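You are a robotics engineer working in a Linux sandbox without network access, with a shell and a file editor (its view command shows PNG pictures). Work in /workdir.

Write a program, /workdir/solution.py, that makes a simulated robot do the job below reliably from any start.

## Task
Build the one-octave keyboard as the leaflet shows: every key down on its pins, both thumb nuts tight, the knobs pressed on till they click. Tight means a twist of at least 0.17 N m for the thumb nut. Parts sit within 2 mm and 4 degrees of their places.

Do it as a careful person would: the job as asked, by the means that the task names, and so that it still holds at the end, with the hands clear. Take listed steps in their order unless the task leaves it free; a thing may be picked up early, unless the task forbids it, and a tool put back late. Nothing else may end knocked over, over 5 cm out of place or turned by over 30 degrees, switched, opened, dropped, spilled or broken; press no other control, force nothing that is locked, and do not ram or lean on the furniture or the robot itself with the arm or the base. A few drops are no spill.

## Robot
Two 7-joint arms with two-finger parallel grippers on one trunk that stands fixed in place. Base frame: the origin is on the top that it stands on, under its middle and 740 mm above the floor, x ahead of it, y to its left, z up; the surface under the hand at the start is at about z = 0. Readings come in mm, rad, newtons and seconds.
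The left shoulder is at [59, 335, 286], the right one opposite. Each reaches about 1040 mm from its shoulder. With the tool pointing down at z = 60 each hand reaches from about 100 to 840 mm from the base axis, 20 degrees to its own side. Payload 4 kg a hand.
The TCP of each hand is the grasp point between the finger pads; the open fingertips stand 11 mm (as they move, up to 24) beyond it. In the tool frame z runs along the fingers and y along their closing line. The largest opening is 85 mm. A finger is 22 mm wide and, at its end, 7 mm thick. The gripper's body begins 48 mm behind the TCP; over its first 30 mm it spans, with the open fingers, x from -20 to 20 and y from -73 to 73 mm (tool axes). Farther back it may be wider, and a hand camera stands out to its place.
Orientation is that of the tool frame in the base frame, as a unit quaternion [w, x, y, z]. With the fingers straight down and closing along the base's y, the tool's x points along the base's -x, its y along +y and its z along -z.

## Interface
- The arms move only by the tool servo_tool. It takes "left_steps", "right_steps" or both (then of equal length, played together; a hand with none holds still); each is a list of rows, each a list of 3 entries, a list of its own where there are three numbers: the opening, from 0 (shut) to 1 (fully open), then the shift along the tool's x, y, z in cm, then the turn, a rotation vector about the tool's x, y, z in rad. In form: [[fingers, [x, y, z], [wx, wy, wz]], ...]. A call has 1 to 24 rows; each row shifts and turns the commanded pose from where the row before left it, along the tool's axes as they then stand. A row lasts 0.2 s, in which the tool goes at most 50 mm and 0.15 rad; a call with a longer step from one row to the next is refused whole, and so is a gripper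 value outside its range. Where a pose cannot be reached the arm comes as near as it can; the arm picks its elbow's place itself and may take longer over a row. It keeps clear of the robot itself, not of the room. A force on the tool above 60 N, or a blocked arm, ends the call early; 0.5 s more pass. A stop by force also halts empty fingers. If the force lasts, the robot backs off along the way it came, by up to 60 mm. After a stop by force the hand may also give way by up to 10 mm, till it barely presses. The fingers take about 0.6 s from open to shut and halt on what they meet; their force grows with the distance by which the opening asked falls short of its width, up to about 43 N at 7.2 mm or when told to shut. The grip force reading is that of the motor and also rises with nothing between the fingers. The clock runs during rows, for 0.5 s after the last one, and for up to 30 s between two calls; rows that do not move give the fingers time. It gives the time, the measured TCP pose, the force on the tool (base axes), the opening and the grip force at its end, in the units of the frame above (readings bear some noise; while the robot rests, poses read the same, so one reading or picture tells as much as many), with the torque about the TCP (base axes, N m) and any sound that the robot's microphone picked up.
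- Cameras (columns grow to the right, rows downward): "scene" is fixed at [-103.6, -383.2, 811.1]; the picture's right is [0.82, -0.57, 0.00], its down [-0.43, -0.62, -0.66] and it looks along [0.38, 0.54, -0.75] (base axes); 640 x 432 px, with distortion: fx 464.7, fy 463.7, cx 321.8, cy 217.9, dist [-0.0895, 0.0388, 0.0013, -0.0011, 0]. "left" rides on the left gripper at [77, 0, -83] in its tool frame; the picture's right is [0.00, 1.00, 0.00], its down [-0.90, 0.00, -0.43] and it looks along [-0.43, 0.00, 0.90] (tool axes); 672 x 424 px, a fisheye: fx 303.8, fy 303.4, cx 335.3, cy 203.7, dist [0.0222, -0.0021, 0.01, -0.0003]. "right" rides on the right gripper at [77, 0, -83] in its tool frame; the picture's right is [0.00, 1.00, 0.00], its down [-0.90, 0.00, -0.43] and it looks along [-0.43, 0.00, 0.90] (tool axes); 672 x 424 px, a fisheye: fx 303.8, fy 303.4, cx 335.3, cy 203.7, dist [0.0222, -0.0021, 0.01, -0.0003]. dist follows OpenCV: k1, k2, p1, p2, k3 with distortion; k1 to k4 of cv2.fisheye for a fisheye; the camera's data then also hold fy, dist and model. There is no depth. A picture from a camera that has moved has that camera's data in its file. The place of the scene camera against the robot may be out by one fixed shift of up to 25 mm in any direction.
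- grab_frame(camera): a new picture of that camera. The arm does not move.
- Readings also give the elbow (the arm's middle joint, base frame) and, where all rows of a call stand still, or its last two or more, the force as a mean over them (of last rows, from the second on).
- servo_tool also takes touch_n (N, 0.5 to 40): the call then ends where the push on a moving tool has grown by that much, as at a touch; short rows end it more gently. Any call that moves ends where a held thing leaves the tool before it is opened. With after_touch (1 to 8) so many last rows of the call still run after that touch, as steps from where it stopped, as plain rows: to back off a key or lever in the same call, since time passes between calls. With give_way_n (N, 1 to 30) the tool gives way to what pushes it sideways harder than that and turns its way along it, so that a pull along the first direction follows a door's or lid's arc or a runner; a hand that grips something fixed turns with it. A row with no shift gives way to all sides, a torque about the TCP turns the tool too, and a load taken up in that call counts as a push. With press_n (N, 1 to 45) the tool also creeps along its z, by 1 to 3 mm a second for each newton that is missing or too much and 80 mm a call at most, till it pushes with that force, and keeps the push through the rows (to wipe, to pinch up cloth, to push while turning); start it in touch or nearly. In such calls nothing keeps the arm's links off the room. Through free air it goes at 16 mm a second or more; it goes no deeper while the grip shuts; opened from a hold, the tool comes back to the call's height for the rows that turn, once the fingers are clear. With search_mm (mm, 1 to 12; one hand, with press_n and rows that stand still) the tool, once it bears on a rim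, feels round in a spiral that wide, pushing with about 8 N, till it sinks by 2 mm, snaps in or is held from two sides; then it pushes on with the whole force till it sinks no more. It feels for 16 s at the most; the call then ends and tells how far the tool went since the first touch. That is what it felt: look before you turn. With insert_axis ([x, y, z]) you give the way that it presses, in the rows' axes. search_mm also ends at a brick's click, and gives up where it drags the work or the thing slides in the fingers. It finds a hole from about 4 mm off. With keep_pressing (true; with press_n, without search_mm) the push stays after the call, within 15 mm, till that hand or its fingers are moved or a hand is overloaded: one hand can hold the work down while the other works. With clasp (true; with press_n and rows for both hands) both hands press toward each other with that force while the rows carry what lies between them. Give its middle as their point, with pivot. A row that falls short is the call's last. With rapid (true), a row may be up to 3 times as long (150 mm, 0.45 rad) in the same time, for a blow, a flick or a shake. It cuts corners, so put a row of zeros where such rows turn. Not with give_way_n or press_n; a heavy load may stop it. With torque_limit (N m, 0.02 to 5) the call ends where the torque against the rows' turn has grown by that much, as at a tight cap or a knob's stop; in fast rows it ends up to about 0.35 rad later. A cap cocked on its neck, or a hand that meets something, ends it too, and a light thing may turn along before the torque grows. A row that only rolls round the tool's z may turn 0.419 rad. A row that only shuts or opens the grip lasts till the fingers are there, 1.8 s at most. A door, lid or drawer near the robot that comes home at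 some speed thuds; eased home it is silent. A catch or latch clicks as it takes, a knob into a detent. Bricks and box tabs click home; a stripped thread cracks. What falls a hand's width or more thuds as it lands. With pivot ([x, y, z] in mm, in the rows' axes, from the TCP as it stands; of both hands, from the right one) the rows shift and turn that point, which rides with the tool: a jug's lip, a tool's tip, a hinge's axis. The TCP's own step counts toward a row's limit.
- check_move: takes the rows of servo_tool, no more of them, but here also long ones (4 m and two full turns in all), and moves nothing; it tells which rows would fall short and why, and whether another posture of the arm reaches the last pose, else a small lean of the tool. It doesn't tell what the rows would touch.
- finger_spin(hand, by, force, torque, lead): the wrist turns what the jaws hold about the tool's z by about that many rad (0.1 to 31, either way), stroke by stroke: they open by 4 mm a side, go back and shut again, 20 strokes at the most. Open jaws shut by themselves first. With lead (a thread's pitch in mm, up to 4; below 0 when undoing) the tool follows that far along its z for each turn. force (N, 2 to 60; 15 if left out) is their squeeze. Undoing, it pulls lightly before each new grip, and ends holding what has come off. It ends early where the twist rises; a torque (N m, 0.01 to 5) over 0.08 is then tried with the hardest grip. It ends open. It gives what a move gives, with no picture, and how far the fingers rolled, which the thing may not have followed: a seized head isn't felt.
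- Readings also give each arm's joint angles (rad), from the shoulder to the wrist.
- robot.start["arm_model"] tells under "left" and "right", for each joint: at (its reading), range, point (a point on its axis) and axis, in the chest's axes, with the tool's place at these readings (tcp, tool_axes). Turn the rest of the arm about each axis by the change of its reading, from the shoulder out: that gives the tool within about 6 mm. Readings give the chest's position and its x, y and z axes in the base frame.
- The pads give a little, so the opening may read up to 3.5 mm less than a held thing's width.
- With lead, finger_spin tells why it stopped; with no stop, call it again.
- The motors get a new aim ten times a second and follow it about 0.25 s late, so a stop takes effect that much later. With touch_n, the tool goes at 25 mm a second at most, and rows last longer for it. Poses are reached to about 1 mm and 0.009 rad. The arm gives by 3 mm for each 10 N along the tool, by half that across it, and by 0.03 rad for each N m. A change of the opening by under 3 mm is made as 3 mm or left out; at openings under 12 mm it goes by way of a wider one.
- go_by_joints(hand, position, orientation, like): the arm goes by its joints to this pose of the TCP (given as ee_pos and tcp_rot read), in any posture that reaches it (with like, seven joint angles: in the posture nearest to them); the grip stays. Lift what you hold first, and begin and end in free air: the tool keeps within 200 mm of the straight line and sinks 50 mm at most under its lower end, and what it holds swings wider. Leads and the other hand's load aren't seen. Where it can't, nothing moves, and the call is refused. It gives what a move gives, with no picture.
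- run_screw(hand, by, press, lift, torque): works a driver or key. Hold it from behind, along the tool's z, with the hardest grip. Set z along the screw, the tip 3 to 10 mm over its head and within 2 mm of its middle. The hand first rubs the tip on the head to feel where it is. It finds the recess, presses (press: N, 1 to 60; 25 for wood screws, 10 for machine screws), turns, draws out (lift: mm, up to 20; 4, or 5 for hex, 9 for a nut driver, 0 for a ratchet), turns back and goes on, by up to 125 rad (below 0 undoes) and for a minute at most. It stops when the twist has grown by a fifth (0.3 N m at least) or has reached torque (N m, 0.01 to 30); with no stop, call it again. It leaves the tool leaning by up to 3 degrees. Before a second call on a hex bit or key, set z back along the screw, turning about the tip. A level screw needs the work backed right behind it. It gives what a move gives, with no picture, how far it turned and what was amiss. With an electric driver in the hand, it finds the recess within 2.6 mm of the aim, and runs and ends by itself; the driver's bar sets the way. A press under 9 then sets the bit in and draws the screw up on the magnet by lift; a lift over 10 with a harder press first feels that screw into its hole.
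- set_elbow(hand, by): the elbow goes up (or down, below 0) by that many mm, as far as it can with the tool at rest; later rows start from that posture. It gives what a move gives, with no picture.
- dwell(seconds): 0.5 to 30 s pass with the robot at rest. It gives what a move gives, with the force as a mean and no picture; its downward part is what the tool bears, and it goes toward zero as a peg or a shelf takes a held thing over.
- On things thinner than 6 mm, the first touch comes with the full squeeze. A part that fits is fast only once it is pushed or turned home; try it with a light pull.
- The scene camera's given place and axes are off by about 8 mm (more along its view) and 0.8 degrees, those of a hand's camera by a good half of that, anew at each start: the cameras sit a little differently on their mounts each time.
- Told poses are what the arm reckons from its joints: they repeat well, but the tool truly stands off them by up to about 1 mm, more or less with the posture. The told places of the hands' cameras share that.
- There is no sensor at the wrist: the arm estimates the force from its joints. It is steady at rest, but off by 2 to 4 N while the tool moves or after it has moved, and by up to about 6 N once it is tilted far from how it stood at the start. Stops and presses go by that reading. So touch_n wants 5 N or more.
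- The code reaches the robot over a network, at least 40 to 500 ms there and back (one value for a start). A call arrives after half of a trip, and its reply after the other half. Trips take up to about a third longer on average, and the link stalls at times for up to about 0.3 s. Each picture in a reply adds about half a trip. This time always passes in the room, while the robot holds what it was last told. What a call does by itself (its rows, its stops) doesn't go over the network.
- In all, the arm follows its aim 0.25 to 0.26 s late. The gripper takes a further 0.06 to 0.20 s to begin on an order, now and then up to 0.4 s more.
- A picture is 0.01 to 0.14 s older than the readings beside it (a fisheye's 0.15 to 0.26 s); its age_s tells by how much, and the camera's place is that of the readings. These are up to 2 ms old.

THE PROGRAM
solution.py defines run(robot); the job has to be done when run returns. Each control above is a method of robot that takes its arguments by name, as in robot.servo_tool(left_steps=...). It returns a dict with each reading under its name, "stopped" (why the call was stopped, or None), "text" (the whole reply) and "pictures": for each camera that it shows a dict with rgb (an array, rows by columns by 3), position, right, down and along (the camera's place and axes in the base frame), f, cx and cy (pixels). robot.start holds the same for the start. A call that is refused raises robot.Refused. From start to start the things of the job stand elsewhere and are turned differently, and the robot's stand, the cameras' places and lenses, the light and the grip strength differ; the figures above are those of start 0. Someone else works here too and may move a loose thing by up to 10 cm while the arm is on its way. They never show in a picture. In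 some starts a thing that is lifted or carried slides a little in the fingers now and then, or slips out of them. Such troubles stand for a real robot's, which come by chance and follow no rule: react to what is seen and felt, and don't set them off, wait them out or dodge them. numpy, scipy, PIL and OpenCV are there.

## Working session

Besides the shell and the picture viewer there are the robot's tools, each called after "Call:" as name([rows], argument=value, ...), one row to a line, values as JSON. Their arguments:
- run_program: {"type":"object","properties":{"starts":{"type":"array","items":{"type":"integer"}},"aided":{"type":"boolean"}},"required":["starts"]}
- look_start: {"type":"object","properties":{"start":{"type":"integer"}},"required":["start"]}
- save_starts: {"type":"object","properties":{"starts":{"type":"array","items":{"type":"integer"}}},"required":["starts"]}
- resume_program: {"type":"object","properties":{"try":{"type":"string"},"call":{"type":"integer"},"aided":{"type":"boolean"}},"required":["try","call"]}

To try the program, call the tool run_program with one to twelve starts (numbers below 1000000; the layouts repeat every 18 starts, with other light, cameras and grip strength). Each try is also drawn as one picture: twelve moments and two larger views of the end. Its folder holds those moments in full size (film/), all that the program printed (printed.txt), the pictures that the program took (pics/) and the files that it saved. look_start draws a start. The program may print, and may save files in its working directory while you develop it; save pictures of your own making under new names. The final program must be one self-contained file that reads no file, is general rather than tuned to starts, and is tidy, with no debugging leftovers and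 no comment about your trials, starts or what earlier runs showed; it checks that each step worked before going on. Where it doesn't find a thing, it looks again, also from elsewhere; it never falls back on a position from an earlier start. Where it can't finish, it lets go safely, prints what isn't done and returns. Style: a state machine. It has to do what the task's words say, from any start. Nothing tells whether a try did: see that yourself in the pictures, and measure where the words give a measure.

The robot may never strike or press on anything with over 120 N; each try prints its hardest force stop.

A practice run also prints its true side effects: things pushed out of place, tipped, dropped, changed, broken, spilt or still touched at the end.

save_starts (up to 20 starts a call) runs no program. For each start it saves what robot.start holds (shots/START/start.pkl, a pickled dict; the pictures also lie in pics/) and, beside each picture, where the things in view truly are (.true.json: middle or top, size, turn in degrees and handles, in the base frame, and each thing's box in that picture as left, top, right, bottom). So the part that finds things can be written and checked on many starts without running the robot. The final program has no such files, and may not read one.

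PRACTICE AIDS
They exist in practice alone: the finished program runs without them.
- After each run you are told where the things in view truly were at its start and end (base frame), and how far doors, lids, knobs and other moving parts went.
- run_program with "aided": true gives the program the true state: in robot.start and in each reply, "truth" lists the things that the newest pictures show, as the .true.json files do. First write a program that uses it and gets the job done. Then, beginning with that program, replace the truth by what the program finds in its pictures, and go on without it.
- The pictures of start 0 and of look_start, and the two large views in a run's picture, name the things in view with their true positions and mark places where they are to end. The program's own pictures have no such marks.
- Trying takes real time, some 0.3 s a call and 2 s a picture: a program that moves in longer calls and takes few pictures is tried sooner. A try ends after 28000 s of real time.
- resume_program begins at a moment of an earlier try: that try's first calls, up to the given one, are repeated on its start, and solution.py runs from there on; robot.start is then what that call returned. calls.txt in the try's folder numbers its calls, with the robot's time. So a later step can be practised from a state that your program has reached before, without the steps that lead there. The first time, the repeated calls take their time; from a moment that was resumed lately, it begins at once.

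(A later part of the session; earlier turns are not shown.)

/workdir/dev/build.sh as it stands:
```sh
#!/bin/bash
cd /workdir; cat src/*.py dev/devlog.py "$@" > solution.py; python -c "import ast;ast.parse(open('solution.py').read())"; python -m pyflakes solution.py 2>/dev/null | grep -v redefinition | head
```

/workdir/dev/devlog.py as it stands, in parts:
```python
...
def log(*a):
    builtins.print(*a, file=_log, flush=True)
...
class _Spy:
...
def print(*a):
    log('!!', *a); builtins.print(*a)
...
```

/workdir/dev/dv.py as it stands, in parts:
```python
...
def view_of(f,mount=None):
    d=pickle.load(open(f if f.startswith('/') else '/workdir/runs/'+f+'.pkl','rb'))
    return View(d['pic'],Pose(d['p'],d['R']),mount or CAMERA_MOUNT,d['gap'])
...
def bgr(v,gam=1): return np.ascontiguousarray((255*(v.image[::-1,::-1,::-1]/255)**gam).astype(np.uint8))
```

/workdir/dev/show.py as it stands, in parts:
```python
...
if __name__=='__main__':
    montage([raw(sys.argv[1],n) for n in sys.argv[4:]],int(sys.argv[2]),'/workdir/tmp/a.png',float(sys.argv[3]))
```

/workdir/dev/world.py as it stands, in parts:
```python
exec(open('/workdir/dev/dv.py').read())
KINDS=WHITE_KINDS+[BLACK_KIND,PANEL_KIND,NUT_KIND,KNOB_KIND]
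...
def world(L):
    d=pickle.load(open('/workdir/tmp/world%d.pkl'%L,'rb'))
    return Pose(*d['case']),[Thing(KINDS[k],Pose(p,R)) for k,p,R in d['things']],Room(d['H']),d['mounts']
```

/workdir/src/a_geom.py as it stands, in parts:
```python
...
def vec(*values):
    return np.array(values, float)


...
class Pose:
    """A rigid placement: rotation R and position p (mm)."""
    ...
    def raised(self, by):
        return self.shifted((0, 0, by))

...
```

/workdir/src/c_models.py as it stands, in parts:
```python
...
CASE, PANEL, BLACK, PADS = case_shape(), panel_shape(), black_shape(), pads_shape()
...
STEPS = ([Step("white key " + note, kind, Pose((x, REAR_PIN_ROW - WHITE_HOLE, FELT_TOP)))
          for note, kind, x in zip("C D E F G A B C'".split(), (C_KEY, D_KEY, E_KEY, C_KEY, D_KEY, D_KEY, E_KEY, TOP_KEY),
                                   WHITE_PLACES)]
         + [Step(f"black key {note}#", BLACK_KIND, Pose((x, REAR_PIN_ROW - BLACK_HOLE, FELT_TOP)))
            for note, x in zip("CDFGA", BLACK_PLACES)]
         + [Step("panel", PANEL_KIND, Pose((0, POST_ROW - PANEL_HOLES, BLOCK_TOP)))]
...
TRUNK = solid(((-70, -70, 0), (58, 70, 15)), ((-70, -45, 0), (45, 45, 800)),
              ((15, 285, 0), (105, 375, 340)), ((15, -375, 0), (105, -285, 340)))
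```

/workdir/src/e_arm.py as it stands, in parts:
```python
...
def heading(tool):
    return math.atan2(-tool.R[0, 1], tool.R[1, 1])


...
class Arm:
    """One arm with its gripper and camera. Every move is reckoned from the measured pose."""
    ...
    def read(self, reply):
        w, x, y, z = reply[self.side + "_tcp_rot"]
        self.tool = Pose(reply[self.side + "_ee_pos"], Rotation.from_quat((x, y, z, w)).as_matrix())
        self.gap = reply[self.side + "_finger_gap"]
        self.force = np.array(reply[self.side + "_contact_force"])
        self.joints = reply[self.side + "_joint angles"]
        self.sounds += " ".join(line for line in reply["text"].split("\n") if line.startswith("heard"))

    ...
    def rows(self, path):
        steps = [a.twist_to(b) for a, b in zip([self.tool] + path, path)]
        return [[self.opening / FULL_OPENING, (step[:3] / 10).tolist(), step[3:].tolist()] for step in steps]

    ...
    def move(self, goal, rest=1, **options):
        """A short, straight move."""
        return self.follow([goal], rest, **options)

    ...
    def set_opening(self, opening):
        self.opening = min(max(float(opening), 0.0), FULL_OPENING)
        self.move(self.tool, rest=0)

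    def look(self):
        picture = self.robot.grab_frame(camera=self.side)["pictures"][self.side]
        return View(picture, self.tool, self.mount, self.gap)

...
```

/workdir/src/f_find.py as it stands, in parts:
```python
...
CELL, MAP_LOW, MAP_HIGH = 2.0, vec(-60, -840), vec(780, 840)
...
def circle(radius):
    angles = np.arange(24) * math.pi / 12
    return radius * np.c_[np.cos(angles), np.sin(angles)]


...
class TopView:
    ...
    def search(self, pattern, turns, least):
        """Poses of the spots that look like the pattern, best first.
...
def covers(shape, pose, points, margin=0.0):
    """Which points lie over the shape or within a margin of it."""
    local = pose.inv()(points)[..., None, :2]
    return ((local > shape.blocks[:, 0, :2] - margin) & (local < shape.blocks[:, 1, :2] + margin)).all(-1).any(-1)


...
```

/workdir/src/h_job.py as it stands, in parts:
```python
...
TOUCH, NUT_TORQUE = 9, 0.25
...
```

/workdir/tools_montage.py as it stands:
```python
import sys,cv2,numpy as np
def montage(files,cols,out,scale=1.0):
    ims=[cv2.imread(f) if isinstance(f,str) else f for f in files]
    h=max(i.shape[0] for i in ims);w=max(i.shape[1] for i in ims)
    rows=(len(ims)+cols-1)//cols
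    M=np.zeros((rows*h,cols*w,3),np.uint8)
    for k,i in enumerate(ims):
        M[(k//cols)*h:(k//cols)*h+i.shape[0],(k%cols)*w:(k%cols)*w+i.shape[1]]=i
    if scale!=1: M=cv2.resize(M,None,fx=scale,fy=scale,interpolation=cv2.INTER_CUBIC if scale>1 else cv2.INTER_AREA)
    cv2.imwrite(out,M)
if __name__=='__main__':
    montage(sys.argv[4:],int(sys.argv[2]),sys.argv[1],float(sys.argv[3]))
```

```bash
cd /workdir && sed -n '/chosen white key A/,$p' runs/011_start9/log.txt | sed -e 's/J \[[^]]*\]//' | grep -E "chosen|stopped|seen" | cut -c1-230 | head -12; cat dev/dv.py | head -73
```

```text
  >> chosen white key A left <white key1 [420.19 386.57   0.25] yaw 75.40 rv [-0. -1.] m0.62> grip [  0.   -36.13  34.77] yaw 1.57 pitch 0.25 open 30 rel 7 cost 6.29
  >> seen <white key1 [420.18 386.22   0.6 ] yaw 75.41 rv [-0. -0.] m0.79> [-0.34 -0.08  0.36  0.35  0.01  0.14]
#197 l 2 rows {'touch_n': 9} t=297.3 [454.5, 376.8, 81.6] F [1.1, -2.0, 0.4] gap 30.7/0  ["stopped in row 1 (left hand): the force on the tool changed by as much as was asked; the commanded pose now lies on the row's line, as far 
  >> chosen white key A left <white key1 [420.18 386.22   0.6 ] yaw 75.41 rv [-0. -0.] m0.62> grip [ 0.   -1.2  35.03] yaw 1.57 pitch 0.25 open 19 rel 3 cost 6.99
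  >> seen <white key1 [421.83 385.63   0.48] yaw 75.44 rv [-0. -0.] m0.49> [-0.16 -1.74 -0.12  0.06 -0.    0.58]
#203 l 2 rows {'touch_n': 9} t=304.2 [422.0, 385.2, 71.6] F [-0.3, -1.6, 1.4] gap 18.9/0  ["stopped in row 1 (left hand): the force on the tool changed by as much as was asked; the commanded pose now lies on the row's line, as far
  >> chosen white key A left <white key1 [421.83 385.63   0.48] yaw 75.44 rv [-0. -0.] m0.62> grip [-0.   -7.51 35.38] yaw 1.57 pitch 0.50 open 19 rel 4 cost 7.12
  >> seen <white key1 [420.41 386.18   0.34] yaw 75.38 rv [-0.  0.] m0.82> [ 0.18  1.5  -0.14  0.63  0.04 -1.06]
#209 l 2 rows {'touch_n': 9} t=311.2 [429.1, 381.9, 81.8] F [-0.2, -4.9, 0.8] gap 18.9/0  ["stopped in row 1 (left hand): the force on the tool changed by as much as was asked; the commanded pose now lies on the row's line, as far
  >> chosen white key A left <white key1 [420.41 386.18   0.34] yaw 75.38 rv [-0.  0.] m0.62> grip [ 0.   15.   33.06] yaw 1.57 pitch 0.00 open 19 rel 2 cost 8.37
  >> seen <white key1 [420.46 386.22   0.77] yaw 75.32 rv [-0.  1.] m0.83> [ 0.05 -0.03  0.42  0.31  0.01 -0.96]
#216 l 2 rows {'touch_n': 9} t=320.8 [406.1, 389.9, 52.7] F [1.0, -2.2, 2.5] gap 18.9/0  ["stopped in row 1 (left hand): the force on the tool changed by as much as was asked; the commanded pose now lies on the row's line, as far 
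# dev helpers: exec the sources in one namespace
import glob,pickle,sys,os,time
sys.path.insert(0,'/workdir')
for _f in sorted(glob.glob('/workdir/src/*.py')): exec(compile(open(_f).read(),_f,'exec'))
from tools_montage import montage
np.set_printoptions(precision=3,suppress=True,linewidth=170)
def told_tool(pic):
    u,_,vt=np.linalg.svd(np.array([pic['right'],pic['down'],pic['along']]).T)
    return Pose(pic['position'],u@vt)@CAMERA_MOUNT.inv()
def oldview(f,d=np.zeros(6),gap=85):
    pic=list(pickle.load(open('/workdir/runs/'+f+'.pkl','rb'))['pictures'].values())[0]
    return View(pic,told_tool(pic),CAMERA_MOUNT.nudged(np.array(d,float)),gap)
def draw(view,items,scale=2,crop=None,gam=0.75,others=(),flip=True):
    im=cv2.resize((255*(view.image[:,:,::-1]/255)**gam).astype(np.uint8),None,fx=scale,fy=scale,interpolation=cv2.INTER_CUBIC)
    for shape,pose in items:
        m=match_edges(view,shape,pose,2,[o for o in others if o[1] is not pose])
        if not len(m.points): continue
        for a,t,e in zip(view.project(pose(m.points)),m.trust,m.misses(pose)):
            c=(0,255,0) if t>.5 and abs(e)<.9 else (0,0,255) if t>.5 else (255,128,0)
            cv2.circle(im,(int(((a[0]+.5)*scale-.5)*16),int(((a[1]+.5)*scale-.5)*16)),13,c,-1,cv2.LINE_AA,4)
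    if crop is not None:
        c=view.project(crop[0])*scale; w,h=crop[1:]
        im=cv2.getRectSubPix(im,(w,h),(float(round(c[0])),float(round(c[1]))))
    return np.ascontiguousarray(im[::-1,::-1]) if flip else im
def bundle(views,objs,g,free,mount0,reaches=(6,4,3,2,2,2),vs=(.4,.4,.4,.0015,.0015,.0015),ms=(3,3,3,.01,.01,.01),verbose=True):
    """objs: list of [builder(g), pose, sigma, view indices]; fits free params, object poses, mount and per-view errors"""
    nk=len(free);no=len(objs);nv=len(views)
    sg=np.r_[np.full(nk,1.5),np.concatenate([o[2] for o in objs]),ms,np.tile(vs,nv)]; x=np.zeros(len(sg))
    def state(x):
        gg=dict(g)
        for n,(k,v) in enumerate(zip(free,x)): gg[k]=g[k]+v+0.004+0.0011*(n*7%13)
        for i,v in enumerate(views): v.camera=v.tool@mount0.nudged(x[nk+6*no:nk+6*no+6]+x[nk+6*no+6+6*i:nk+6*no+12+6*i])
        return gg,[o[1].nudged(x[nk+6*i:nk+6*i+6]) for i,o in enumerate(objs)]
    def pts(shape,m,pose):
        r=shape.edges[m.index]; eye=pose.inv()(m.view.camera.p); ac=unit(np.cross(r[:,3:6],unit(eye-r[:,:3])))
        sgn=np.where(r[:,15]!=0,r[:,15],np.sign((ac*(r[:,6:9]+r[:,9:12])).sum(1)))
        return r[:,:3]+ac*(sgn*r[:,12])[:,None]
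    for reach in reaches:
        gg,poses=state(x); shapes=[o[0](gg) for o in objs]
        M=[(i,match_edges(views[j],shapes[i],poses[i],reach,[(shapes[k],poses[k]) for k in range(no) if k!=i])) for i,o in enumerate(objs) for j in o[3]]
        M=[m for m in M if len(m[1].points)]
        def res(x,rebuild=False):
            gg,poses=state(x); sh=[o[0](gg) for o in objs] if rebuild else shapes
            if any(len(a.edges)!=len(b.edges) for a,b in zip(sh,shapes)): return None
            return np.concatenate([((m.view.project(poses[i](pts(sh[i],m,poses[i]) if rebuild else m.points))-m.found)*m.normals).sum(1) for i,m in M])
        r=res(x); tr=np.concatenate([m.trust for i,m in M]); J=[]
        for k in range(len(x)):
            e=np.zeros(len(x));e[k]=sg[k]*1e-4; a=res(x+e,k<nk)
            J.append((a-r)*1e4 if a is not None else (r-res(x-e,True))*1e4)
        J=np.array(J).T; d=np.zeros(len(x))
        for sc in np.geomspace(.6,.25,8)*reach:
            w=tr/(1+((r+J@d)/sc)**2)**2/1.0; H=J.T@(J*w[:,None])+np.eye(len(x)); d=-np.linalg.solve(H,J.T@(w*r)+x/sg)
        x=x+d*sg
    gg,poses=state(x); sd=np.sqrt(np.diag(np.linalg.inv(H)))*sg
    if verbose:
        print('n',len(r),'med',np.median(abs(r+J@d)[tr>.5]))
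        print(', '.join('%s=%.2f(%.2f)'%(k,gg[k],s) for k,s in zip(free,sd)))
        print('mount',x[nk+6*no:nk+6*no+6]*[1,1,1,1e3,1e3,1e3],'view rms',x[nk+6*no+6:].reshape(-1,6).std(0)*[1,1,1,1e3,1e3,1e3])
        for p in poses: print(p.p,round(math.degrees(p.yaw),2),round(math.degrees(p.tilt),2),end=' | ')
        print()
    return gg,poses,mount0.nudged(x[nk+6*no:nk+6*no+6])
def view_of(f,mount=None):
    d=pickle.load(open(f if f.startswith('/') else '/workdir/runs/'+f+'.pkl','rb'))
    return View(d['pic'],Pose(d['p'],d['R']),mount or CAMERA_MOUNT,d['gap'])
SURVEY={s-108:('008' if s<117 else '009')+'_start%d'%s for s in range(108,126)}
def load_views(run,mounts=None,n=999):
    out=[]
    for f in sorted(glob.glob('/workdir/runs/%s/v*.pkl'%run))[:n]:
        d=pickle.load(open(f,'rb')); m=CAMERA_MOUNT.nudged(mounts[d['side']] if mounts else d['mount'])
        v=View(d['pic'],Pose(d['p'],d['R']),m,d['gap']); v.side=d['side']; v.name=f[-8:-4]; out.append(v)
    return out
def truth(run,name): return [Pose.flat(*t['centre'][:2],0,math.radians(t['yaw'])) for t in pickle.load(open('/workdir/runs/%s/truth.pkl'%run,'rb')) if name in t['name']]
def bgr(v,gam=1): return np.ascontiguousarray((255*(v.image[::-1,::-1,::-1]/255)**gam).astype(np.uint8))
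```

```bash
cd /workdir && cat > dev/look.py <<'E'
# usage: look.py run cols scale v1 v2 ...   (run may be repeated as run/vNNN)
import sys; exec(open('/workdir/dev/dv.py').read())
run,cols,sc=sys.argv[1],int(sys.argv[2]),float(sys.argv[3]); ims=[]
for n in sys.argv[4:]:
    v=view_of(n if '/' in n else run+'/v%03d'%int(n)); im=cv2.resize(bgr(v,.8),None,fx=sc,fy=sc,interpolation=cv2.INTER_AREA if sc<1 else cv2.INTER_CUBIC)
    cv2.putText(im,n,(5,18),0,.6,(0,255,255),2); ims.append(im)
while len(ims)%cols: ims.append(0*ims[0])
cv2.imwrite('/workdir/tmp/a.png',np.vstack([np.hstack(ims[i:i+cols]) for i in range(0,len(ims),cols)]))
E
grep -nE "look|^!!|>> chosen" runs/011_start6/log.txt | cut -c1-60 | sed -n 15,75p | awk '{printf "%s | ", $0}' | sed 's/[0-9]*:#[0-9]* look //g' | cut -c1-1500; echo;  sed -n '/chosen white key A/,$p' runs/011_start9/log.txt | grep look | head -5; grep -A12 "things" runs/011_start6/log.txt | grep "white" | sed -n 9,16p
```

```text
v014 | v015 | 64:  >> chosen white key C left <white key0 [ 246.24 -341.08 | v016 | 81:!! white key C: it slipped from the fingers | v017 | v018 | v019 | v020 | v021 | v022 | v023 | v024 | v025 | v026 | 125:  >> chosen white key C right <white key0 [ 293.88 -219. | v027 | 140:!! white key C: the fingers did not get it | v028 | v029 | v030 | v031 | v032 | v033 | v034 | v035 | v036 | v037 | 186:  >> chosen white key C left <white key0 [ 214.63 -237.4 | v038 | v039 | v040 | 227:  >> chosen white key D left <white key1 [ 331.08 -175.8 | v041 | v042 | v043 | 265:  >> chosen white key E left <white key2 [ 305.3  -292.6 | v044 | 277:!! white key E: something is in the way of the fingers | 279:  >> chosen white key E left <white key2 [ 305.27 -291.6 | v045 | 285:!! white key E: not as it was seen before | 287:  >> chosen white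 key E left <white key2 [ 303.02 -282.1 | v046 | 301:!! white key E: the fingers did not get it | v047 | v048 | v049 | v050 | v051 | v052 | v053 | v054 | v055 | v056 | 348:  >> chosen white key E right <white key2 [289.95 302.92 | v057 | v058 | v059 | 388:!! white key F: not to be seen | v060 | 

#196 look v031
#202 look v032
#208 look v033
#214 look v034
#221 look v035
    <white key1 [ 330.46 -176.2     0.37] yaw -90.24 rv [0. 0.] m0.61>,
    <white key1 [315.21 130.05   1.44] yaw -98.29 rv [-0.  1.] m0.59>,
    <white key2 [ 304.98 -292.47    0.05] yaw -87.83 rv [-0.  0.] m0.57>,
    <white key0 [ 293.88 -219.83    0.01] yaw -85.50 rv [-0.  0.] m0.55>,
    <white key3 [308.02 178.16   1.48] yaw -90.35 rv [0. 0.] m0.51>,
    <white key2 [290.74 302.7    2.38] yaw -113.90 rv [0. 0.] m0.50>,
    <white key1 [293.09 234.95  -0.16] yaw -85.95 rv [0. 0.] m0.41>,
    <white key0 [ 214.63 -237.45   -1.7 ] yaw -84.24 rv [ 0. -0.] m0.71>,
```

```bash
cd /workdir && python dev/look.py 011_start6 3 0.72 16 27 38 44 45 46 60 011_start9/v031 011_start9/v034
```

```text
(no output)
```

View /workdir/tmp/a.png

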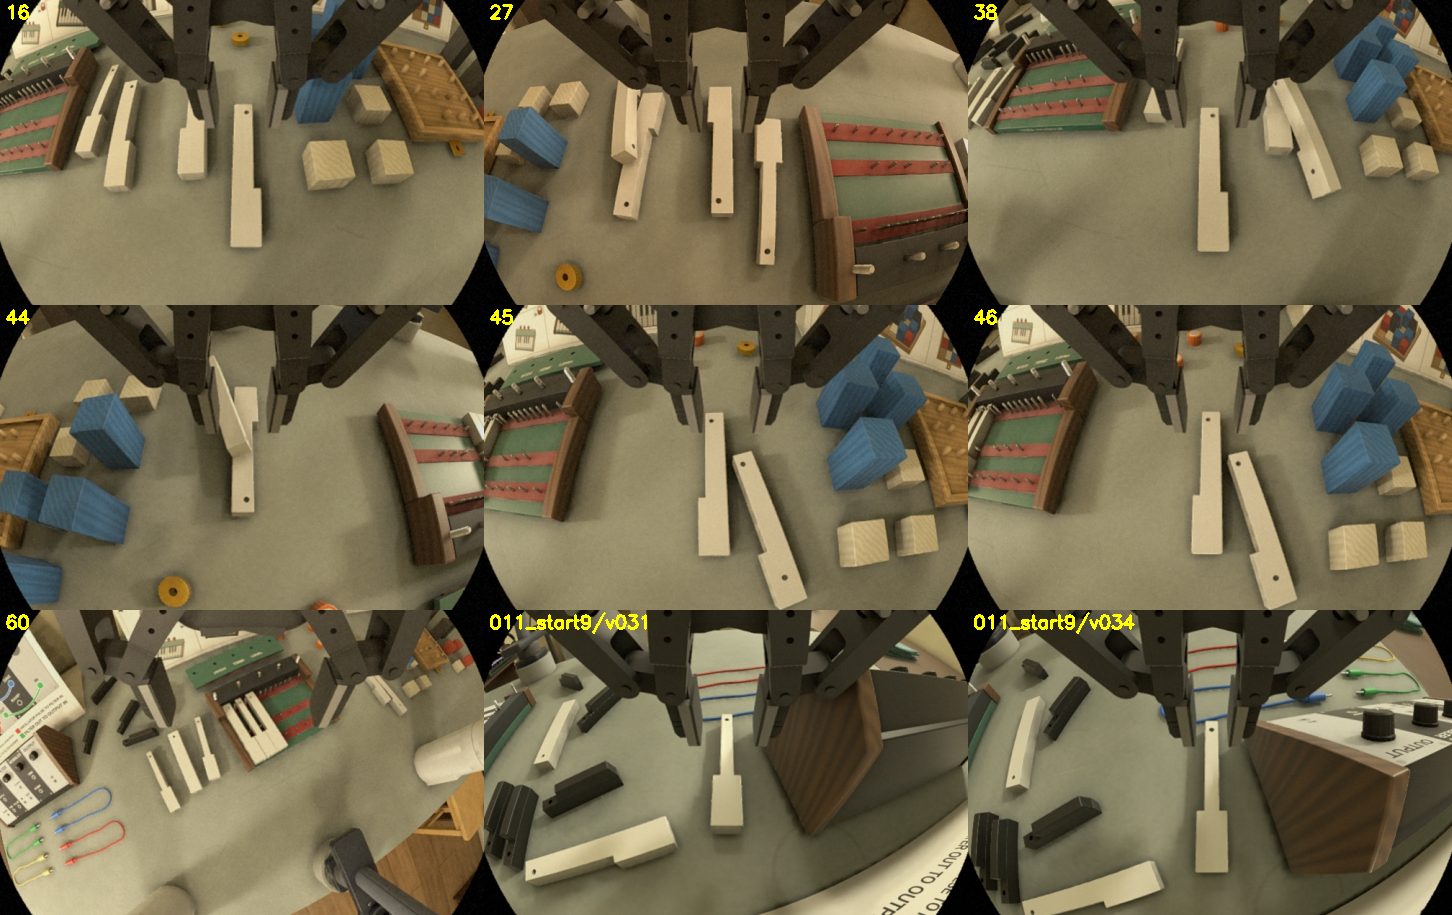

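```bash
cd /workdir && cat > dev/around.sh <<'E'
#!/bin/bash
# around.sh run pattern before after
grep -m${5:-1} -B$3 -A$4 -E "$2" /workdir/runs/$1/log.txt | grep -v "^    <" | grep -v "^==" | sed -e 's/J \[[^]]*\]//' -e "s/{'touch_n': \([0-9]*\)}/T\1/" -e 's/stopped in row \([0-9]*\) (.* hand): the force on the tool changed.*/TOUCH r\1/' -e 's/ rv \[[^]]*\]//' | tr -s ' ' | cut -c1-190
E
chmod +x dev/around.sh; dev/around.sh 011_start0 "^!! white key F" 10 8; echo; grep -E ">> (chosen|seen) *(<)?black|^!!" runs/011_start7/log.txt | sed -e 's/ rv \[[^]]*\]//' | tr -s ' '| cut -c1-170 | tail -12; echo; sed -n '/chosen level/,/^!!/p' runs/011_start8/log.txt | grep -E ">>|look" | cut -c1-170 | head -12
```

```text
 >> chosen white key F left <white key0 [ 340.56 -254.89 -0.62] yaw -88.04 m0.81> grip [-2.8 13.18 34.94] yaw 4.71 pitch 0.25 open 31 rel 7 cost 7.18
#141 l 24 rows t=215.4 [341.1, -164.2, 234.5] F [0.3, 0.9, -0.7] gap 30.8/0 
#142 l 9 rows t=217.8 [354.0, -251.5, 89.2] F [-1.4, -0.9, -0.8] gap 30.8/0 
#143 look v025
 >> seen <white key0 [ 339.84 -254.56 -0.35] yaw -87.73 m0.77> [-0.35 -0.71 0.27 0.07 0.05 5.32]
#144 l 2 rows T9 t=220.4 [352.8, -251.2, 54.3] F [-1.5, -0.6, -0.7] gap 30.8/0 
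#145 l 2 rows T9 t=221.8 [353.4, -251.7, 48.7] F [-0.3, -0.5, -1.4] gap 30.8/0 ["TOUCH r2
#146 l 3 rows t=223.0 [352.8, -252.5, 109.5] F [0.2, 0.0, -1.3] gap 30.8/0 
!! white key F: something is in the way of the fingers
 >> chosen white key F left <white key0 [ 339.84 -254.56 -0.35] yaw -87.73 m0.81> grip [-2.8 13.18 34.94] yaw 1.57 pitch -0.25 open 25 rel 7 cost 7.06
#149 l 24 rows t=230.0 [318.3, -200.9, 233.7] F [-0.1, 1.4, -1.5] gap 24.8/0 
#150 l 13 rows t=233.2 [353.2, -251.5, 88.9] F [-0.9, -0.1, -1.1] gap 24.8/0 
#151 look v026
 >> seen <white key0 [ 339.87 -254.79 0.09] yaw -87.77 m0.85> [ 0.23 0.03 0.44 0.01 0.01 -0.57]

 >> chosen black key F# left <black key [464.74 311. -0.26] yaw -102.47 m0.63> grip [ 0. -6. 44.06] yaw 4.71 pitch 0.00 open 24 rel 0 cost 0.17
 >> seen <black key [465. 309.71 -0.39] yaw 78.44 m0.52> [ 1.2 0.53 -0.12 0.18 -0.01 -3125.73]
!! black key F#: not as it was seen before
 >> chosen black key F# left <black key [441.58 399.8 -0.21] yaw -173.21 m0.61> grip [ 0. -6. 44.06] yaw 4.71 pitch 0.00 open 24 rel 0 cost 0.24
 >> seen <black key [441.27 398.3 -0.22] yaw -172.40 m0.62> [ 0.49 1.45 -0.01 0.05 -0.08 14.14]
 >> chosen black key G# left <black key [567.9 310.22 -0.72] yaw -31.53 m0.56> grip [ 0. -6. 44.06] yaw 4.71 pitch 0.00 open 24 rel 3 cost 0.42
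 >> seen <black key [567.77 309.74 -0.7 ] yaw -31.84 m0.67> [ 0.14 -0.47 0.02 -0.09 -0.02 -5.3 ]
 >> chosen black key A# left <black key [465. 309.71 -0.39] yaw 78.44 m0.63> grip [ 0. -6. 44.06] yaw 1.57 pitch 0.00 open 24 rel 3 cost 0.53
 >> seen <black key [464.31 309.83 -0.28] yaw -101.80 m0.60> [ -0.01 0.7 0.11 0.09 -0.11 3137.5 ]
!! black key A#: not as it was seen before
 >> chosen black key A# left <black key [464.31 309.83 -0.28] yaw -101.80 m0.63> grip [ 0. -6. 44.06] yaw 4.71 pitch 0.00 open 24 rel 3 cost 0.35
 >> seen <black key [464.96 309.79 -0.34] yaw -101.87 m0.56> [-0.09 0.64 -0.06 -0.03 -0.08 -1.33]

  >> chosen level knob right <knob [ 462.21 -350.6     1.21] yaw -0.02 rv [ 0. -0.] m0.38> grip [ 0.    0.   27.89] yaw 3.67 pitch 0.00 open 34 rel 0 cost 0.50
#565 look v070
  >> seen <knob [ 463.34 -349.2     1.07] yaw -0.25 rv [0. 0.] m0.68> [ 1.13  1.4  -0.14  0.04 -0.01 -4.  ]
#575 look v071
  >> held [ 0.16  0.04  0.01  0.08 -0.23  0.  ] 0.90 0.59 case [-0.45  0.32 -0.07  0.96  0.34  2.74] 0.68 821
  >> inserted 9.02 [  2.72  -0.25  -0.02 -10.07   5.63   1.12] [ 1.8  0.7 -1. ]
#581 look v072
  >> held [ -1.25   0.07   0.75 -23.47 124.96   0.  ] 0.81 0.48 case [ 0.12 -0.18 -0.12  0.67 -0.02  0.05] 0.64 790
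  >> inserted 10.15 [ 0.52 -0.56  0.03 -1.48  1.48  0.41] [ 2.3 -1.2  0.6]
#587 look v073
  >> held [-0.09 -0.01  0.09 -0.21 -0.08 -0.  ] 0.76 0.43 case [-0.08  0.16  0.18  0.43  0.21  1.47] 0.74 897
  >> inserted 12.14 [-0.52 -0.18 -0.07  0.19 -7.69 -2.65] [ 2.9 -1.3 -0.6]
```

```bash
cd /workdir && python - <<'E'
import re,glob,numpy as np
np.set_printoptions(precision=2,suppress=True,linewidth=200)
D={}
for f in sorted(glob.glob('runs/011_*/log.txt')):
    k=None
    for l in open(f):
        m=re.search(r'>> chosen (white|black|panel|\w+ thumb|\w+ knob)',l)
        if m: k=m.group(1).split()[-1]
        m=re.search(r'>> (inserted|pressed|checked|held|seen) (.*)',l)
        if m:
            s=m.group(2)
            if m.group(1)=='seen': s=s[s.rindex(' m'):]
            v=[float(x) for x in re.findall(r'-?\d+\.?\d*',s)]
            D.setdefault((m.group(1),k),[]).append(v)
for (a,k),v in sorted(D.items()):
    cols=dict(inserted=[0],pressed=[0,1],checked=[0,1,2,3,4,5,6,7],held=[0,1,2,3,6,7,8,9,14],seen=[0])[a]
    v=np.array([[r[c] for c in cols] for r in v])
    print(a,k,len(v),'min',v.min(0),'max',v.max(0))
E
grep -h "pressed [23]" runs/011_*/log.txt | cut -c1-70 | awk '{print $3,$4,$NF}' | tr '\n' ';'
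```

```text
checked black 35 min [ -0.57  -0.13  -0.65 -22.57 -25.59  -2.62   0.51   0.31] max [ 0.49  0.25  1.65 13.18 10.71  2.53  0.96  0.67]
checked knob 21 min [-0.5  -0.29 -0.6  -0.04 -0.03 -0.07  0.41  0.19] max [0.55 0.34 2.36 0.02 0.02 0.05 1.   0.77]
checked panel 7 min [-0.65 -0.34  0.57 -4.6  -9.17 -5.61  0.75  0.59] max [ 0.53  0.32  1.16  4.   10.63  5.93  0.83  0.7 ]
checked thumb 14 min [-0.53 -0.31 -1.03 -0.04 -0.03 -0.05  0.11  0.04] max [0.52 0.42 4.2  0.03 0.03 0.01 0.93 0.65]
checked white 64 min [ -0.52  -0.76  -1.19 -11.65 -12.42  -4.52   0.84   0.58] max [ 0.56  0.79  1.81 11.7  11.69  8.76  1.    0.84]
held black 36 min [ -0.17  -1.72  -1.23 -29.42   0.6    0.47  -0.85  -0.87   0.7 ] max [ 0.4   0.88  2.59 17.7   0.92  0.8   0.6   1.07  0.89]
held knob 25 min [ -1.25  -0.1   -0.24 -23.47   0.76   0.43  -0.63  -1.38   0.64] max [ 0.25  0.3   0.95 27.22  0.94  0.69  1.33  0.97  0.86]
held panel 7 min [-0.23 -0.15 -0.53 -0.    0.73  0.6  -1.01 -0.33  0.68] max [0.6  0.05 0.05 0.28 0.83 0.73 0.68 1.25 0.88]
held thumb 14 min [ -0.85  -0.76  -0.77 -18.15   0.7    0.38  -1.02  -0.91   0.69] max [0.71 0.43 0.79 8.67 0.86 0.55 0.76 0.96 0.85]
held white 65 min [ -0.31  -0.87  -2.02 -12.55   0.76   0.52  -1.06  -0.86   0.71] max [ 0.31  1.3   0.38 53.57  1.    0.88  0.87  1.59  0.93]
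inserted black 36 min [-0.35] max [19.33]
inserted knob 25 min [0.6] max [12.14]
inserted panel 7 min [0.81] max [1.56]
inserted thumb 14 min [5.79] max [13.93]
inserted white 65 min [-0.49] max [15.48]
pressed black 35 min [ 9.   -0.93] max [9.   0.27]
pressed knob 22 min [26.   -0.65] max [36.    8.33]
pressed panel 7 min [9.   0.23] max [9.   1.09]
pressed white 64 min [ 9.   -1.49] max [ 9.  -0.1]
seen black 37 min [0.34] max [0.77]
seen knob 22 min [0.64] max [0.78]
seen panel 7 min [0.76] max [0.83]
seen thumb 15 min [0.59] max [0.7]
seen white 79 min [0.22] max [0.9]
26 -0.06 snap;26 0.17 snap;26 -0.24 snap;26 -0.18 snap;26 -0.18 snap;26 0.08 snap;26 0.63 snap;26 0.10 snap;26 0.31 snap;26 0.16 snap;26 0.43 snap;26 -0.26 snap;26 0.44 snap;26 -0.26 snap;26 0.07 snap;26 -0.35 snap;26 -0.65 snap;26 -0.64 snap;26 0.54 snap;26 0.40 snap;26 8.33 1.5];36 8.33 0.4];
```

```bash
cd /workdir && grep -l "pressed 26 8.33" runs/011_*/log.txt; sed -n '/chosen level/,$p' runs/011_start8/log.txt | grep -E ">> (chosen|inserted|checked|pressed)|look" | cut -c1-150 | grep -B1 -A4 "inserted" | tail -9;  grep -B12 "inserted 1[59]\." runs/011_*/log.txt | grep -E "inserted|held" | cut -c1-170; sed -n '/chosen right thumb/,/chosen pitch/p' runs/011_start8/log.txt | grep look; sed -n '/chosen right thumb/,/chosen pitch/p' runs/011_start4/log.txt | grep look;  python dev/look.py 011_start8 3 0.72 71 72 73 011_start0/v025 011_start0/v026 62
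```

```text
runs/011_start8/log.txt
#614 look v077
#617 look v078
--
#652 look v086
  >> inserted 7.92 [ 1.62  0.07  0.01 -1.78  6.65 -2.19] [ 2.  -0.3 -2.7]
  >> pressed 26 8.33 [ 2.2 -1.4  1.5] 
  >> pressed 36 8.33 [ 2.4 -1.3  0.4] 
#667 look v087
  >> checked [-0.22  0.15  2.36 -0.01 -0.01  0.  ] 0.41 0.19
runs/011_start0/log.txt-  >> held [-0.03  0.36 -0.13  6.2  -0.04  0.34] 1.00 0.85 case [-0.23  0.02  0.15  0.31  1.87 -0.3 ] 0.86 878
runs/011_start0/log.txt:  >> inserted 15.48 [ 0.16  0.74 -0.    3.55 -2.01  6.66] [1.7 0.8 1.9]
runs/011_start7/log.txt-  >> held [  0.35  -1.42   0.74 -29.42   0.21   1.7 ] 0.82 0.66 case [ 0.6   0.16  0.12 -0.07  0.3   1.8 ] 0.81 1122
runs/011_start7/log.txt:  >> inserted 19.33 [ 0.62  0.43 -0.02 -4.75  7.7   1.2 ] [ 1.5  1.6 -1.1]
#484 look v061
#494 look v062
#506 look v063
#484 look v061
#494 look v062
#507 look v063
```

View /workdir/tmp/a.png

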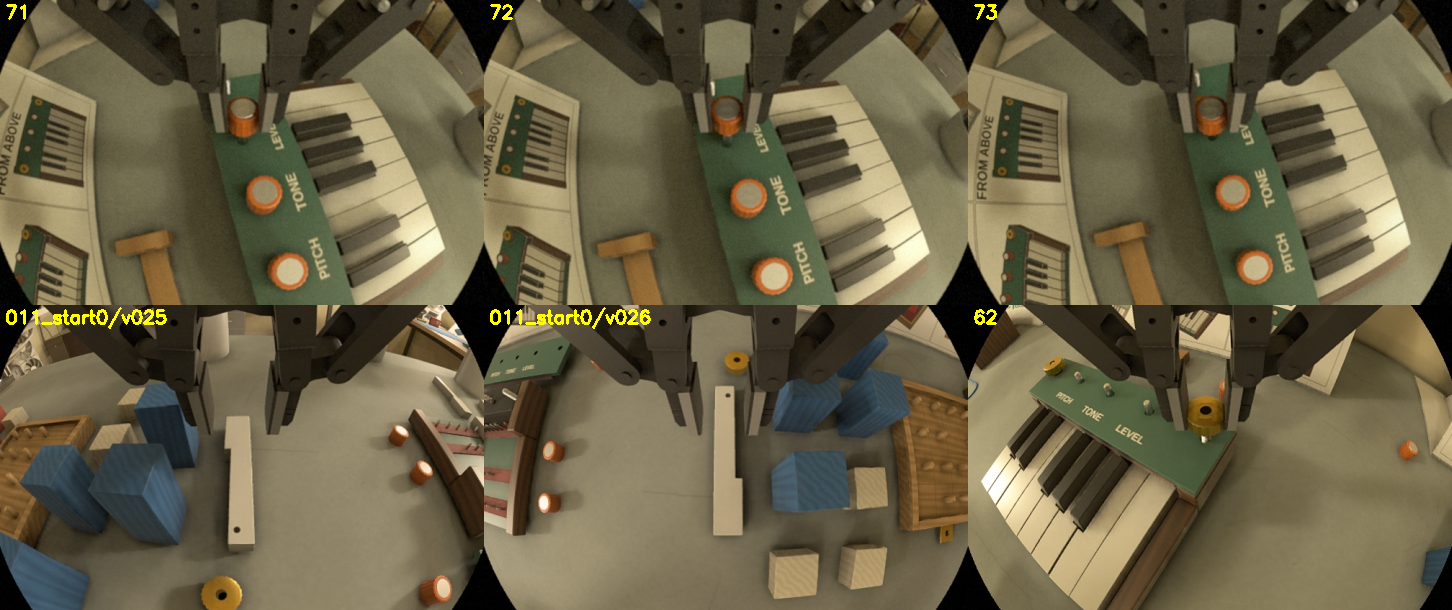

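```bash
cd /workdir && f() { sed -e "s/{'touch_n': \([0-9]*\)}/T\1/" -e 's/stopped in row \([0-9]*\) (.* hand): the force on the tool changed.*/TOUCH r\1/' | tr -s ' ' | cut -c1-170; }; sed -n '/look v071/,/look v072/p' runs/011_start8/log.txt | grep "^#" | f; sed -n '/look v085/,/look v087/p' runs/011_start8/log.txt | grep -v "^==" | tail -22 | f; python dev/look.py 011_start8 3 0.72 74 86 87
```

```text
#575 look v071
#576 r 2 rows T9 t=1032.0 [342.4, -90.6, 92.0] F [1.0, -1.0, -0.8] gap 19.7/27 J [ 0.3 0.6 -0.6 2.1 0.5 0.7 0. ] 
#577 r 2 rows T9 t=1033.1 [342.4, -90.6, 91.9] F [0.3, -0.7, -0.7] gap 19.7/27 J [ 0.3 0.6 -0.6 2. 0.5 0.7 0.1] 
#578 r 2 rows T9 t=1034.2 [342.4, -90.7, 91.9] F [0.8, -1.5, -1.5] gap 19.7/27 J [ 0.3 0.6 -0.6 2. 0.5 0.7 0. ] 
#579 r 7 rows T9 t=1036.0 [343.2, -87.8, 85.8] F [1.8, 0.7, -1.0] gap 19.7/27 J [ 0.3 0.6 -0.6 2.1 0.5 0.7 0. ] ["TOUCH r6
#580 r 3 rows t=1037.5 [342.1, -92.7, 94.0] F [1.5, -0.6, -1.7] gap 19.7/27 J [ 0.3 0.6 -0.6 2. 0.5 0.7 0.1] 
#581 look v072
#650 r 11 rows t=1131.0 [343.6, -89.1, 100.7] F [2.6, 0.4, -2.7] gap 19.7/27 J [ 0.4 0.5 -0.4 2. 0.3 0.6 0.3] 
#651 r 3 rows T9 t=1132.3 [342.7, -90.5, 94.3] F [1.5, 0.0, -1.9] gap 19.7/27 J [ 0.4 0.5 -0.4 2.1 0.3 0.6 0.3] 
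#652 look v086
 >> held [ 0.15 0.17 -0.15 -0.16 0.08 -0. ] 0.85 0.57 case [ 0.16 0.09 0. 0.82 0.09 -0.46] 0.74 904
#653 r 2 rows T9 t=1133.8 [343.3, -89.5, 92.2] F [1.7, -1.4, -2.2] gap 19.7/27 J [ 0.4 0.5 -0.4 2. 0.3 0.6 0.2] 
#654 r 2 rows T9 t=1134.8 [342.7, -90.3, 91.6] F [2.0, -1.6, -0.9] gap 19.7/27 J [ 0.4 0.5 -0.4 2.1 0.3 0.6 0.2] 
#655 r 2 rows T9 t=1135.9 [342.6, -90.1, 91.6] F [1.6, -1.9, 0.1] gap 19.7/27 J [ 0.4 0.5 -0.4 2.1 0.3 0.6 0.2] 
#656 r 6 rows T9 t=1137.7 [343.5, -88.4, 84.7] F [2.0, -0.3, -2.7] gap 19.7/27 J [ 0.4 0.5 -0.4 2.1 0.3 0.6 0.2] ["TOUCH r5
 >> inserted 7.92 [ 1.62 0.07 0.01 -1.78 6.65 -2.19] [ 2. -0.3 -2.7]
#657 r 1 rows t=1138.8 [342.7, -89.6, 84.8] F [2.2, -1.3, -1.5] gap 27.5/0 J [ 0.4 0.5 -0.4 2.1 0.3 0.6 0.2] 
#658 r 1 rows t=1139.8 [343.2, -89.9, 103.9] F [1.0, -1.6, -2.1] gap 27.5/0 J [ 0.4 0.5 -0.4 2. 0.3 0.7 0.3] 
#659 r 1 rows t=1141.0 [343.0, -90.0, 103.7] F [0.8, -1.5, -2.2] gap 0.0/22 J [ 0.4 0.5 -0.4 2. 0.3 0.7 0.3] 
#660 r 2 rows t=1142.1 [342.7, -90.1, 98.4] F [1.7, -0.8, -1.1] gap 0.0/22 J [ 0.4 0.5 -0.4 2. 0.3 0.7 0.3] 
#661 r 13 rows T26 t=1144.1 [343.7, -89.7, 98.4] F [2.2, -1.4, 1.5] gap 0.0/17 J [ 0.4 0.5 -0.4 2. 0.3 0.7 0.2] ["TOUCH r7
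 >> pressed 26 8.33 [ 2.2 -1.4 1.5] 
#662 r 1 rows t=1145.0 [342.3, -90.7, 98.5] F [3.1, -1.0, 1.8] gap 0.0/21 J [ 0.4 0.5 -0.4 2.1 0.3 0.6 0.3] 
#663 r 15 rows T36 t=1147.3 [343.1, -90.7, 98.4] F [2.4, -1.3, 0.4] gap 0.0/17 J [ 0.4 0.5 -0.4 2. 0.3 0.6 0.2] ["TOUCH r8
 >> pressed 36 8.33 [ 2.4 -1.3 0.4] 
#664 r 1 rows t=1148.2 [342.2, -90.4, 98.3] F [3.1, -2.1, 1.8] gap 0.0/22 J [ 0.4 0.5 -0.4 2. 0.3 0.6 0.3] 
#665 r 1 rows t=1149.0 [341.2, -90.0, 131.0] F [4.1, -2.3, -1.2] gap 0.0/22 J [ 0.4 0.4 -0.4 2. 0.2 0.7 0.3] 
#666 r 5 rows t=1151.1 [341.0, -89.9, 130.5] F [3.2, -2.1, -2.1] gap 40.0/0 J [ 0.4 0.4 -0.4 2. 0.2 0.8 0.3] 
#667 look v087
```

View /workdir/tmp/a.png

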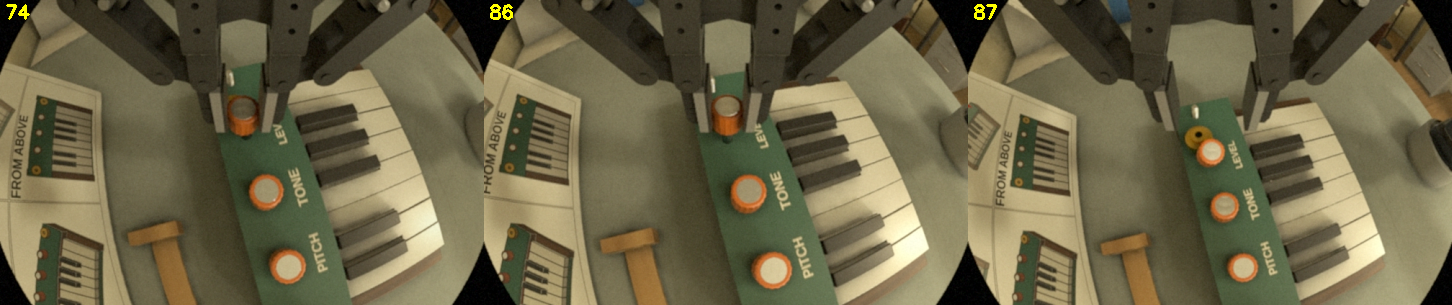

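```bash
cd /workdir && grep -E "^#48[5-9]" runs/011_start0/log.txt | cut -c1-150; sed -n 486,490p runs/011_start0/calls.txt | cut -c1-150; cat > tmp/e1.py <<'E'
def run(robot):
    r=_Spy(robot); a=Arm(r,'left'); a.opening=0; z0=a.tool.p.copy()
    rep=r.servo_tool(left_steps=a.rows([a.tool]*3),press_n=8,search_mm=3); a.read(rep)
    log(a.tool.p-z0)
    if (z0-a.tool.p)[2]<4: return
    for i in range(4):
        rep=r.finger_spin(hand='left',by=20,force=15,torque=0.25,lead=1.0); a.read(rep)
        if 'torque asked' in rep['text']: break
    a.opening=a.gap; a.set_opening(0); y0=heading(a.tool)
    for i in range(14):
        rep=r.servo_tool(left_steps=[[0,[0,0,0],[0,0,0.012]]]+[[0,[0,0,0],[0,0,0]]]*3); a.read(rep)
        log('turn',round(heading(a.tool)-y0,4),rep['left_wrist_torque'])
        if abs(rep['left_wrist_torque'][2])>0.55: break
    a.set_opening(34); a.move(a.tool.raised(50),rest=2); a.look()
E
dev/build.sh tmp/e1.py
```

```text
#485 l 2 rows {'touch_n': 9} t=665.9 [393.6, 174.6, 89.6] F [-0.2, 0.2, -1.4] gap 22.1/43 J [ 1.   0.6  0.8  2.1 -0.6  0.7 -1.1] 
#486 l 2 rows {'touch_n': 9} t=666.9 [393.1, 173.6, 89.7] F [-0.4, 0.5, -1.2] gap 22.1/42 J [ 1.   0.6  0.8  2.1 -0.6  0.7 -1.1] 
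#487 l 2 rows {'touch_n': 9} t=667.9 [394.0, 173.2, 90.2] F [-0.6, -0.1, -1.5] gap 22.1/43 J [ 1.   0.6  0.8  2.1 -0.6  0.7 -1.1] 
#488 l 7 rows {'touch_n': 9} t=669.3 [394.2, 172.9, 87.5] F [-1.3, 0.0, -0.3] gap 22.1/43 J [ 1.   0.6  0.8  2.1 -0.6  0.7 -1.1] ["stopped in row 4 (l
#489 l finger_spin {'by': 20, 'force': 15, 'torque': 0.25, 'lead': 1.0} t=693.2 [395.2, 174.4, 84.7] F [0.4, 0.2, -1.1] gap 0.0/34 J [0.5 0.5 0.  2.1 
486 666.9 s servo_tool
487 667.9 s servo_tool
488 669.3 s servo_tool
489 693.2 s finger_spin
490 695.3 s finger_spin
```

Call:
resume_program(try="011_start0", call=488, aided=true)

```text
start 0: the program ran to its end; ended at 879 s after 22 calls; force stops 0; side effects: none; picture: runs/012_start0/film.png
truly, at the start (base frame, mm): keyboard case middle [330.0, 80.0, 30.0], turned -90.0 degrees; white piano key middle [313.0, -132.0, 8.0], turned -95.0 degrees; white piano key middle [148.0, 150.0, 8.0], turned 83.0 degrees; white piano key middle [252.0, 407.0, 8.0], turned -103.0 degrees; white piano key middle [340.0, -255.0, 8.0], turned -88.0 degrees; white piano key middle [191.0, -133.0, 8.0], turned 8.0 degrees; white piano key middle [268.0, 335.0, 8.0], turned -95.0 degrees; white piano key middle [337.0, -195.0, 8.0], turned -87.0 degrees; white piano key middle [197.0, 259.0, 8.0], turned -117.0 degrees; black piano key middle [539.0, 406.0, 14.0], turned 96.0 degrees; black piano key middle [347.0, 256.0, 14.0], turned -118.0 degrees; black piano key middle [473.0, 219.0, 14.0], turned -109.0 degrees; black piano key middle [451.0, 325.0, 14.0], turned -102.0 degrees; black piano key middle [397.0, 460.0, 14.0], turned -166.0 degrees; top panel middle [468.0, 55.0, 16.0], turned -94.0 degrees; thumb nut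 middle [436.0, -260.0, 7.0], turned 3.0 degrees
truly, at the end (base frame, mm): keyboard case middle [330.0, 80.0, 30.0], turned -90.0 degrees; white piano key middle [312.0, 163.0, 25.0], turned -90.0 degrees; white piano key middle [312.0, 69.0, 25.0], turned -90.0 degrees; white piano key middle [312.0, 21.0, 25.0], turned -90.0 degrees; white piano key middle [312.0, 92.0, 25.0], turned -90.0 degrees; white piano key middle [312.0, 139.0, 25.0], turned -90.0 degrees; white piano key middle [312.0, 45.0, 25.0], turned -90.0 degrees; white piano key middle [312.0, 116.0, 25.0], turned -90.0 degrees; white piano key middle [312.0, -2.0, 25.0], turned -90.0 degrees; black piano key middle [336.0, 33.0, 31.0], turned -90.0 degrees; black piano key middle [335.0, 127.0, 31.0], turned -90.0 degrees; black piano key middle [335.0, 151.0, 31.0], turned -90.0 degrees; black piano key middle [335.0, 80.0, 31.0], turned -90.0 degrees; black piano key middle [335.0, 57.0, 31.0], turned -90.0 degrees; top panel middle [385.0, 80.0, 41.0], turned -90.0 degrees; thumb nut middle [394.0, 176.0, 54.0], turned 18.0 degrees
```

```bash
cd /workdir && grep -v "4 rows" runs/012_start0/log.txt | sed -e 's/J \[[^]]*\]//' | cut -c1-400; grep -c . runs/012_start0/calls.txt; head -3 runs/012_start0/calls.txt
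```

```text
#1 l 3 rows {'press_n': 8, 'search_mm': 3} t=675.0 [393.5, 175.5, 80.3] F [0.4, 0.2, 0.0] gap 22.1/43  ['the left tool went since the first touch: [-1.0, 2.7, -6.9]', 'stopped in row 3 (left hand): it sank and bears again, or is held from two sides; the commanded pose is now the measured one']
[-0.8  2.6 -7. ]
#2 l finger_spin {'by': 20, 'force': 15, 'torque': 0.25, 'lead': 1.0} t=738.9 [394.0, 176.2, 76.7] F [0.0, 0.7, -0.5] gap 34.0/0  ['fingers rolled: 17.977', 'strokes: 6']
#3 l finger_spin {'by': 20, 'force': 15, 'torque': 0.25, 'lead': 1.0} t=808.7 [392.9, 176.5, 73.4] F [0.1, 1.1, -1.2] gap 34.0/0  ['fingers rolled: 15.882', 'strokes: 6']
#4 l finger_spin {'by': 20, 'force': 15, 'torque': 0.25, 'lead': 1.0} t=855.6 [393.2, 176.4, 71.6] F [-0.1, 0.3, -0.2] gap 34.0/0  ['fingers rolled: 4.294', 'strokes: 5', 'stopped: the twist at the wrist rose to the torque asked for']
#5 l 1 rows  t=856.6 [393.2, 176.4, 71.7] F [-0.3, 0.2, -0.4] gap 22.1/43  
turn -0.0063 [0.17, -0.04, 0.03]
turn -0.0179 [0.2, -0.03, 0.09]
turn -0.0305 [0.07, -0.03, 0.17]
turn -0.0412 [-0.02, 0.25, 0.25]
turn -0.0546 [0.13, 0.29, 0.05]
turn -0.0618 [-0.03, 0.36, 0.2]
turn -0.0725 [0.15, 0.27, 0.51]
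turn -0.0851 [0.23, 0.08, 0.37]
turn -0.1011 [0.07, 0.04, 0.39]
turn -0.1074 [0.17, 0.06, 0.2]
turn -0.1235 [0.07, -0.15, 0.33]
turn -0.1324 [0.0, -0.1, 0.41]
turn -0.1476 [-0.08, 0.18, 0.38]
turn -0.1566 [0.09, -0.08, 0.28]
#20 l 1 rows  t=877.1 [393.2, 176.3, 71.5] F [0.2, 0.5, -0.5] gap 34.4/0  
#22 look v000
510
1 0.1 s check_move
2 4.1 s servo_tool
3 4.2 s check_move
```

```bash
cd /workdir
cat dev/world.py; cat tmp/t6.py | head -40; cat > tmp/t7.py <<'E'
exec(open('/workdir/dev/world.py').read())
case,things,room,mounts=world(2)
im=cv2.cvtColor(np.clip(room.heights*2,0,255).astype(np.uint8),cv2.COLOR_GRAY2BGR)
g=np.stack(np.meshgrid(*map(np.arange, MAP_LOW, MAP_HIGH, (CELL, CELL))), -1); g=np.dstack([g,0*g[...,0]])
for t in things: im[covers(t.kind.shape,t.pose,g)]=(0,200,255)
im[covers(CASE,case,g)]=(0,160,0); im[covers(TRUNK,Pose(),g)]=(255,0,0)
for s in STEPS[14:]: cv2.circle(im,tuple(((case(s.seat.p)[:2]-MAP_LOW)/CELL).astype(int).tolist()),2,(0,0,255),-1)
for sh in ((60,330),(60,-330)):
    for r in (239,718): cv2.circle(im,tuple(((vec(*sh)-MAP_LOW)/CELL).astype(int).tolist()),int(r/CELL),(255,255,0),1)
cv2.imwrite('/workdir/tmp/a.png',cv2.resize(im.transpose(1,0,2)[::-1,::-1],None,fx=1.4,fy=1.4))
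E
python tmp/t7.py
```

```text
exec(open('/workdir/dev/dv.py').read())
KINDS=WHITE_KINDS+[BLACK_KIND,PANEL_KIND,NUT_KIND,KNOB_KIND]
class FakeRobot:
    start=pickle.load(open('/workdir/shots/0/start.pkl','rb'))
def world(L):
    d=pickle.load(open('/workdir/tmp/world%d.pkl'%L,'rb'))
    return Pose(*d['case']),[Thing(KINDS[k],Pose(p,R)) for k,p,R in d['things']],Room(d['H']),d['mounts']
exec(open('dev/world.py').read())
arms=[Arm(FakeRobot,s) for s in('left','right')]
for L in map(int,sys.argv[1:]):
    case,th,room,m=world(L); built=CASE; t0=time.time(); out=[]
    for st in STEPS:
        opts=[]
        for t in [t for t in th if t.kind is st.kind]:
            known=[(o.kind.shape,o.pose) for o in th if o is not t]+[(TRUNK,Pose())]
            G=sorted([g for a in arms for g in grasps(a,t,room,known+[(built,case),(PINS,case)]) if not (g.pitch and t.kind is NUT_KIND)],key=lambda g:g.cost)
            for g in G:
                if opts and g.cost>min(o.cost for o in opts): break
                opts+=list(seatings(g,st.seat,built,case,room,known))
        if opts:
            g=min(opts,key=lambda g:g.cost); th.remove(g.thing)
            out.append('%s%.1f'%(g.arm.side[0],g.cost)+('p%d'%(100*g.pitch) if g.pitch else '')+('^%d'%g.release if g.release else ''))
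        else: out.append('XX')
        built=built.joined(st.kind.shape,st.seat.p)
    print(L,' '.join(out),'t%.0f'%(time.time()-t0),flush=True)
```

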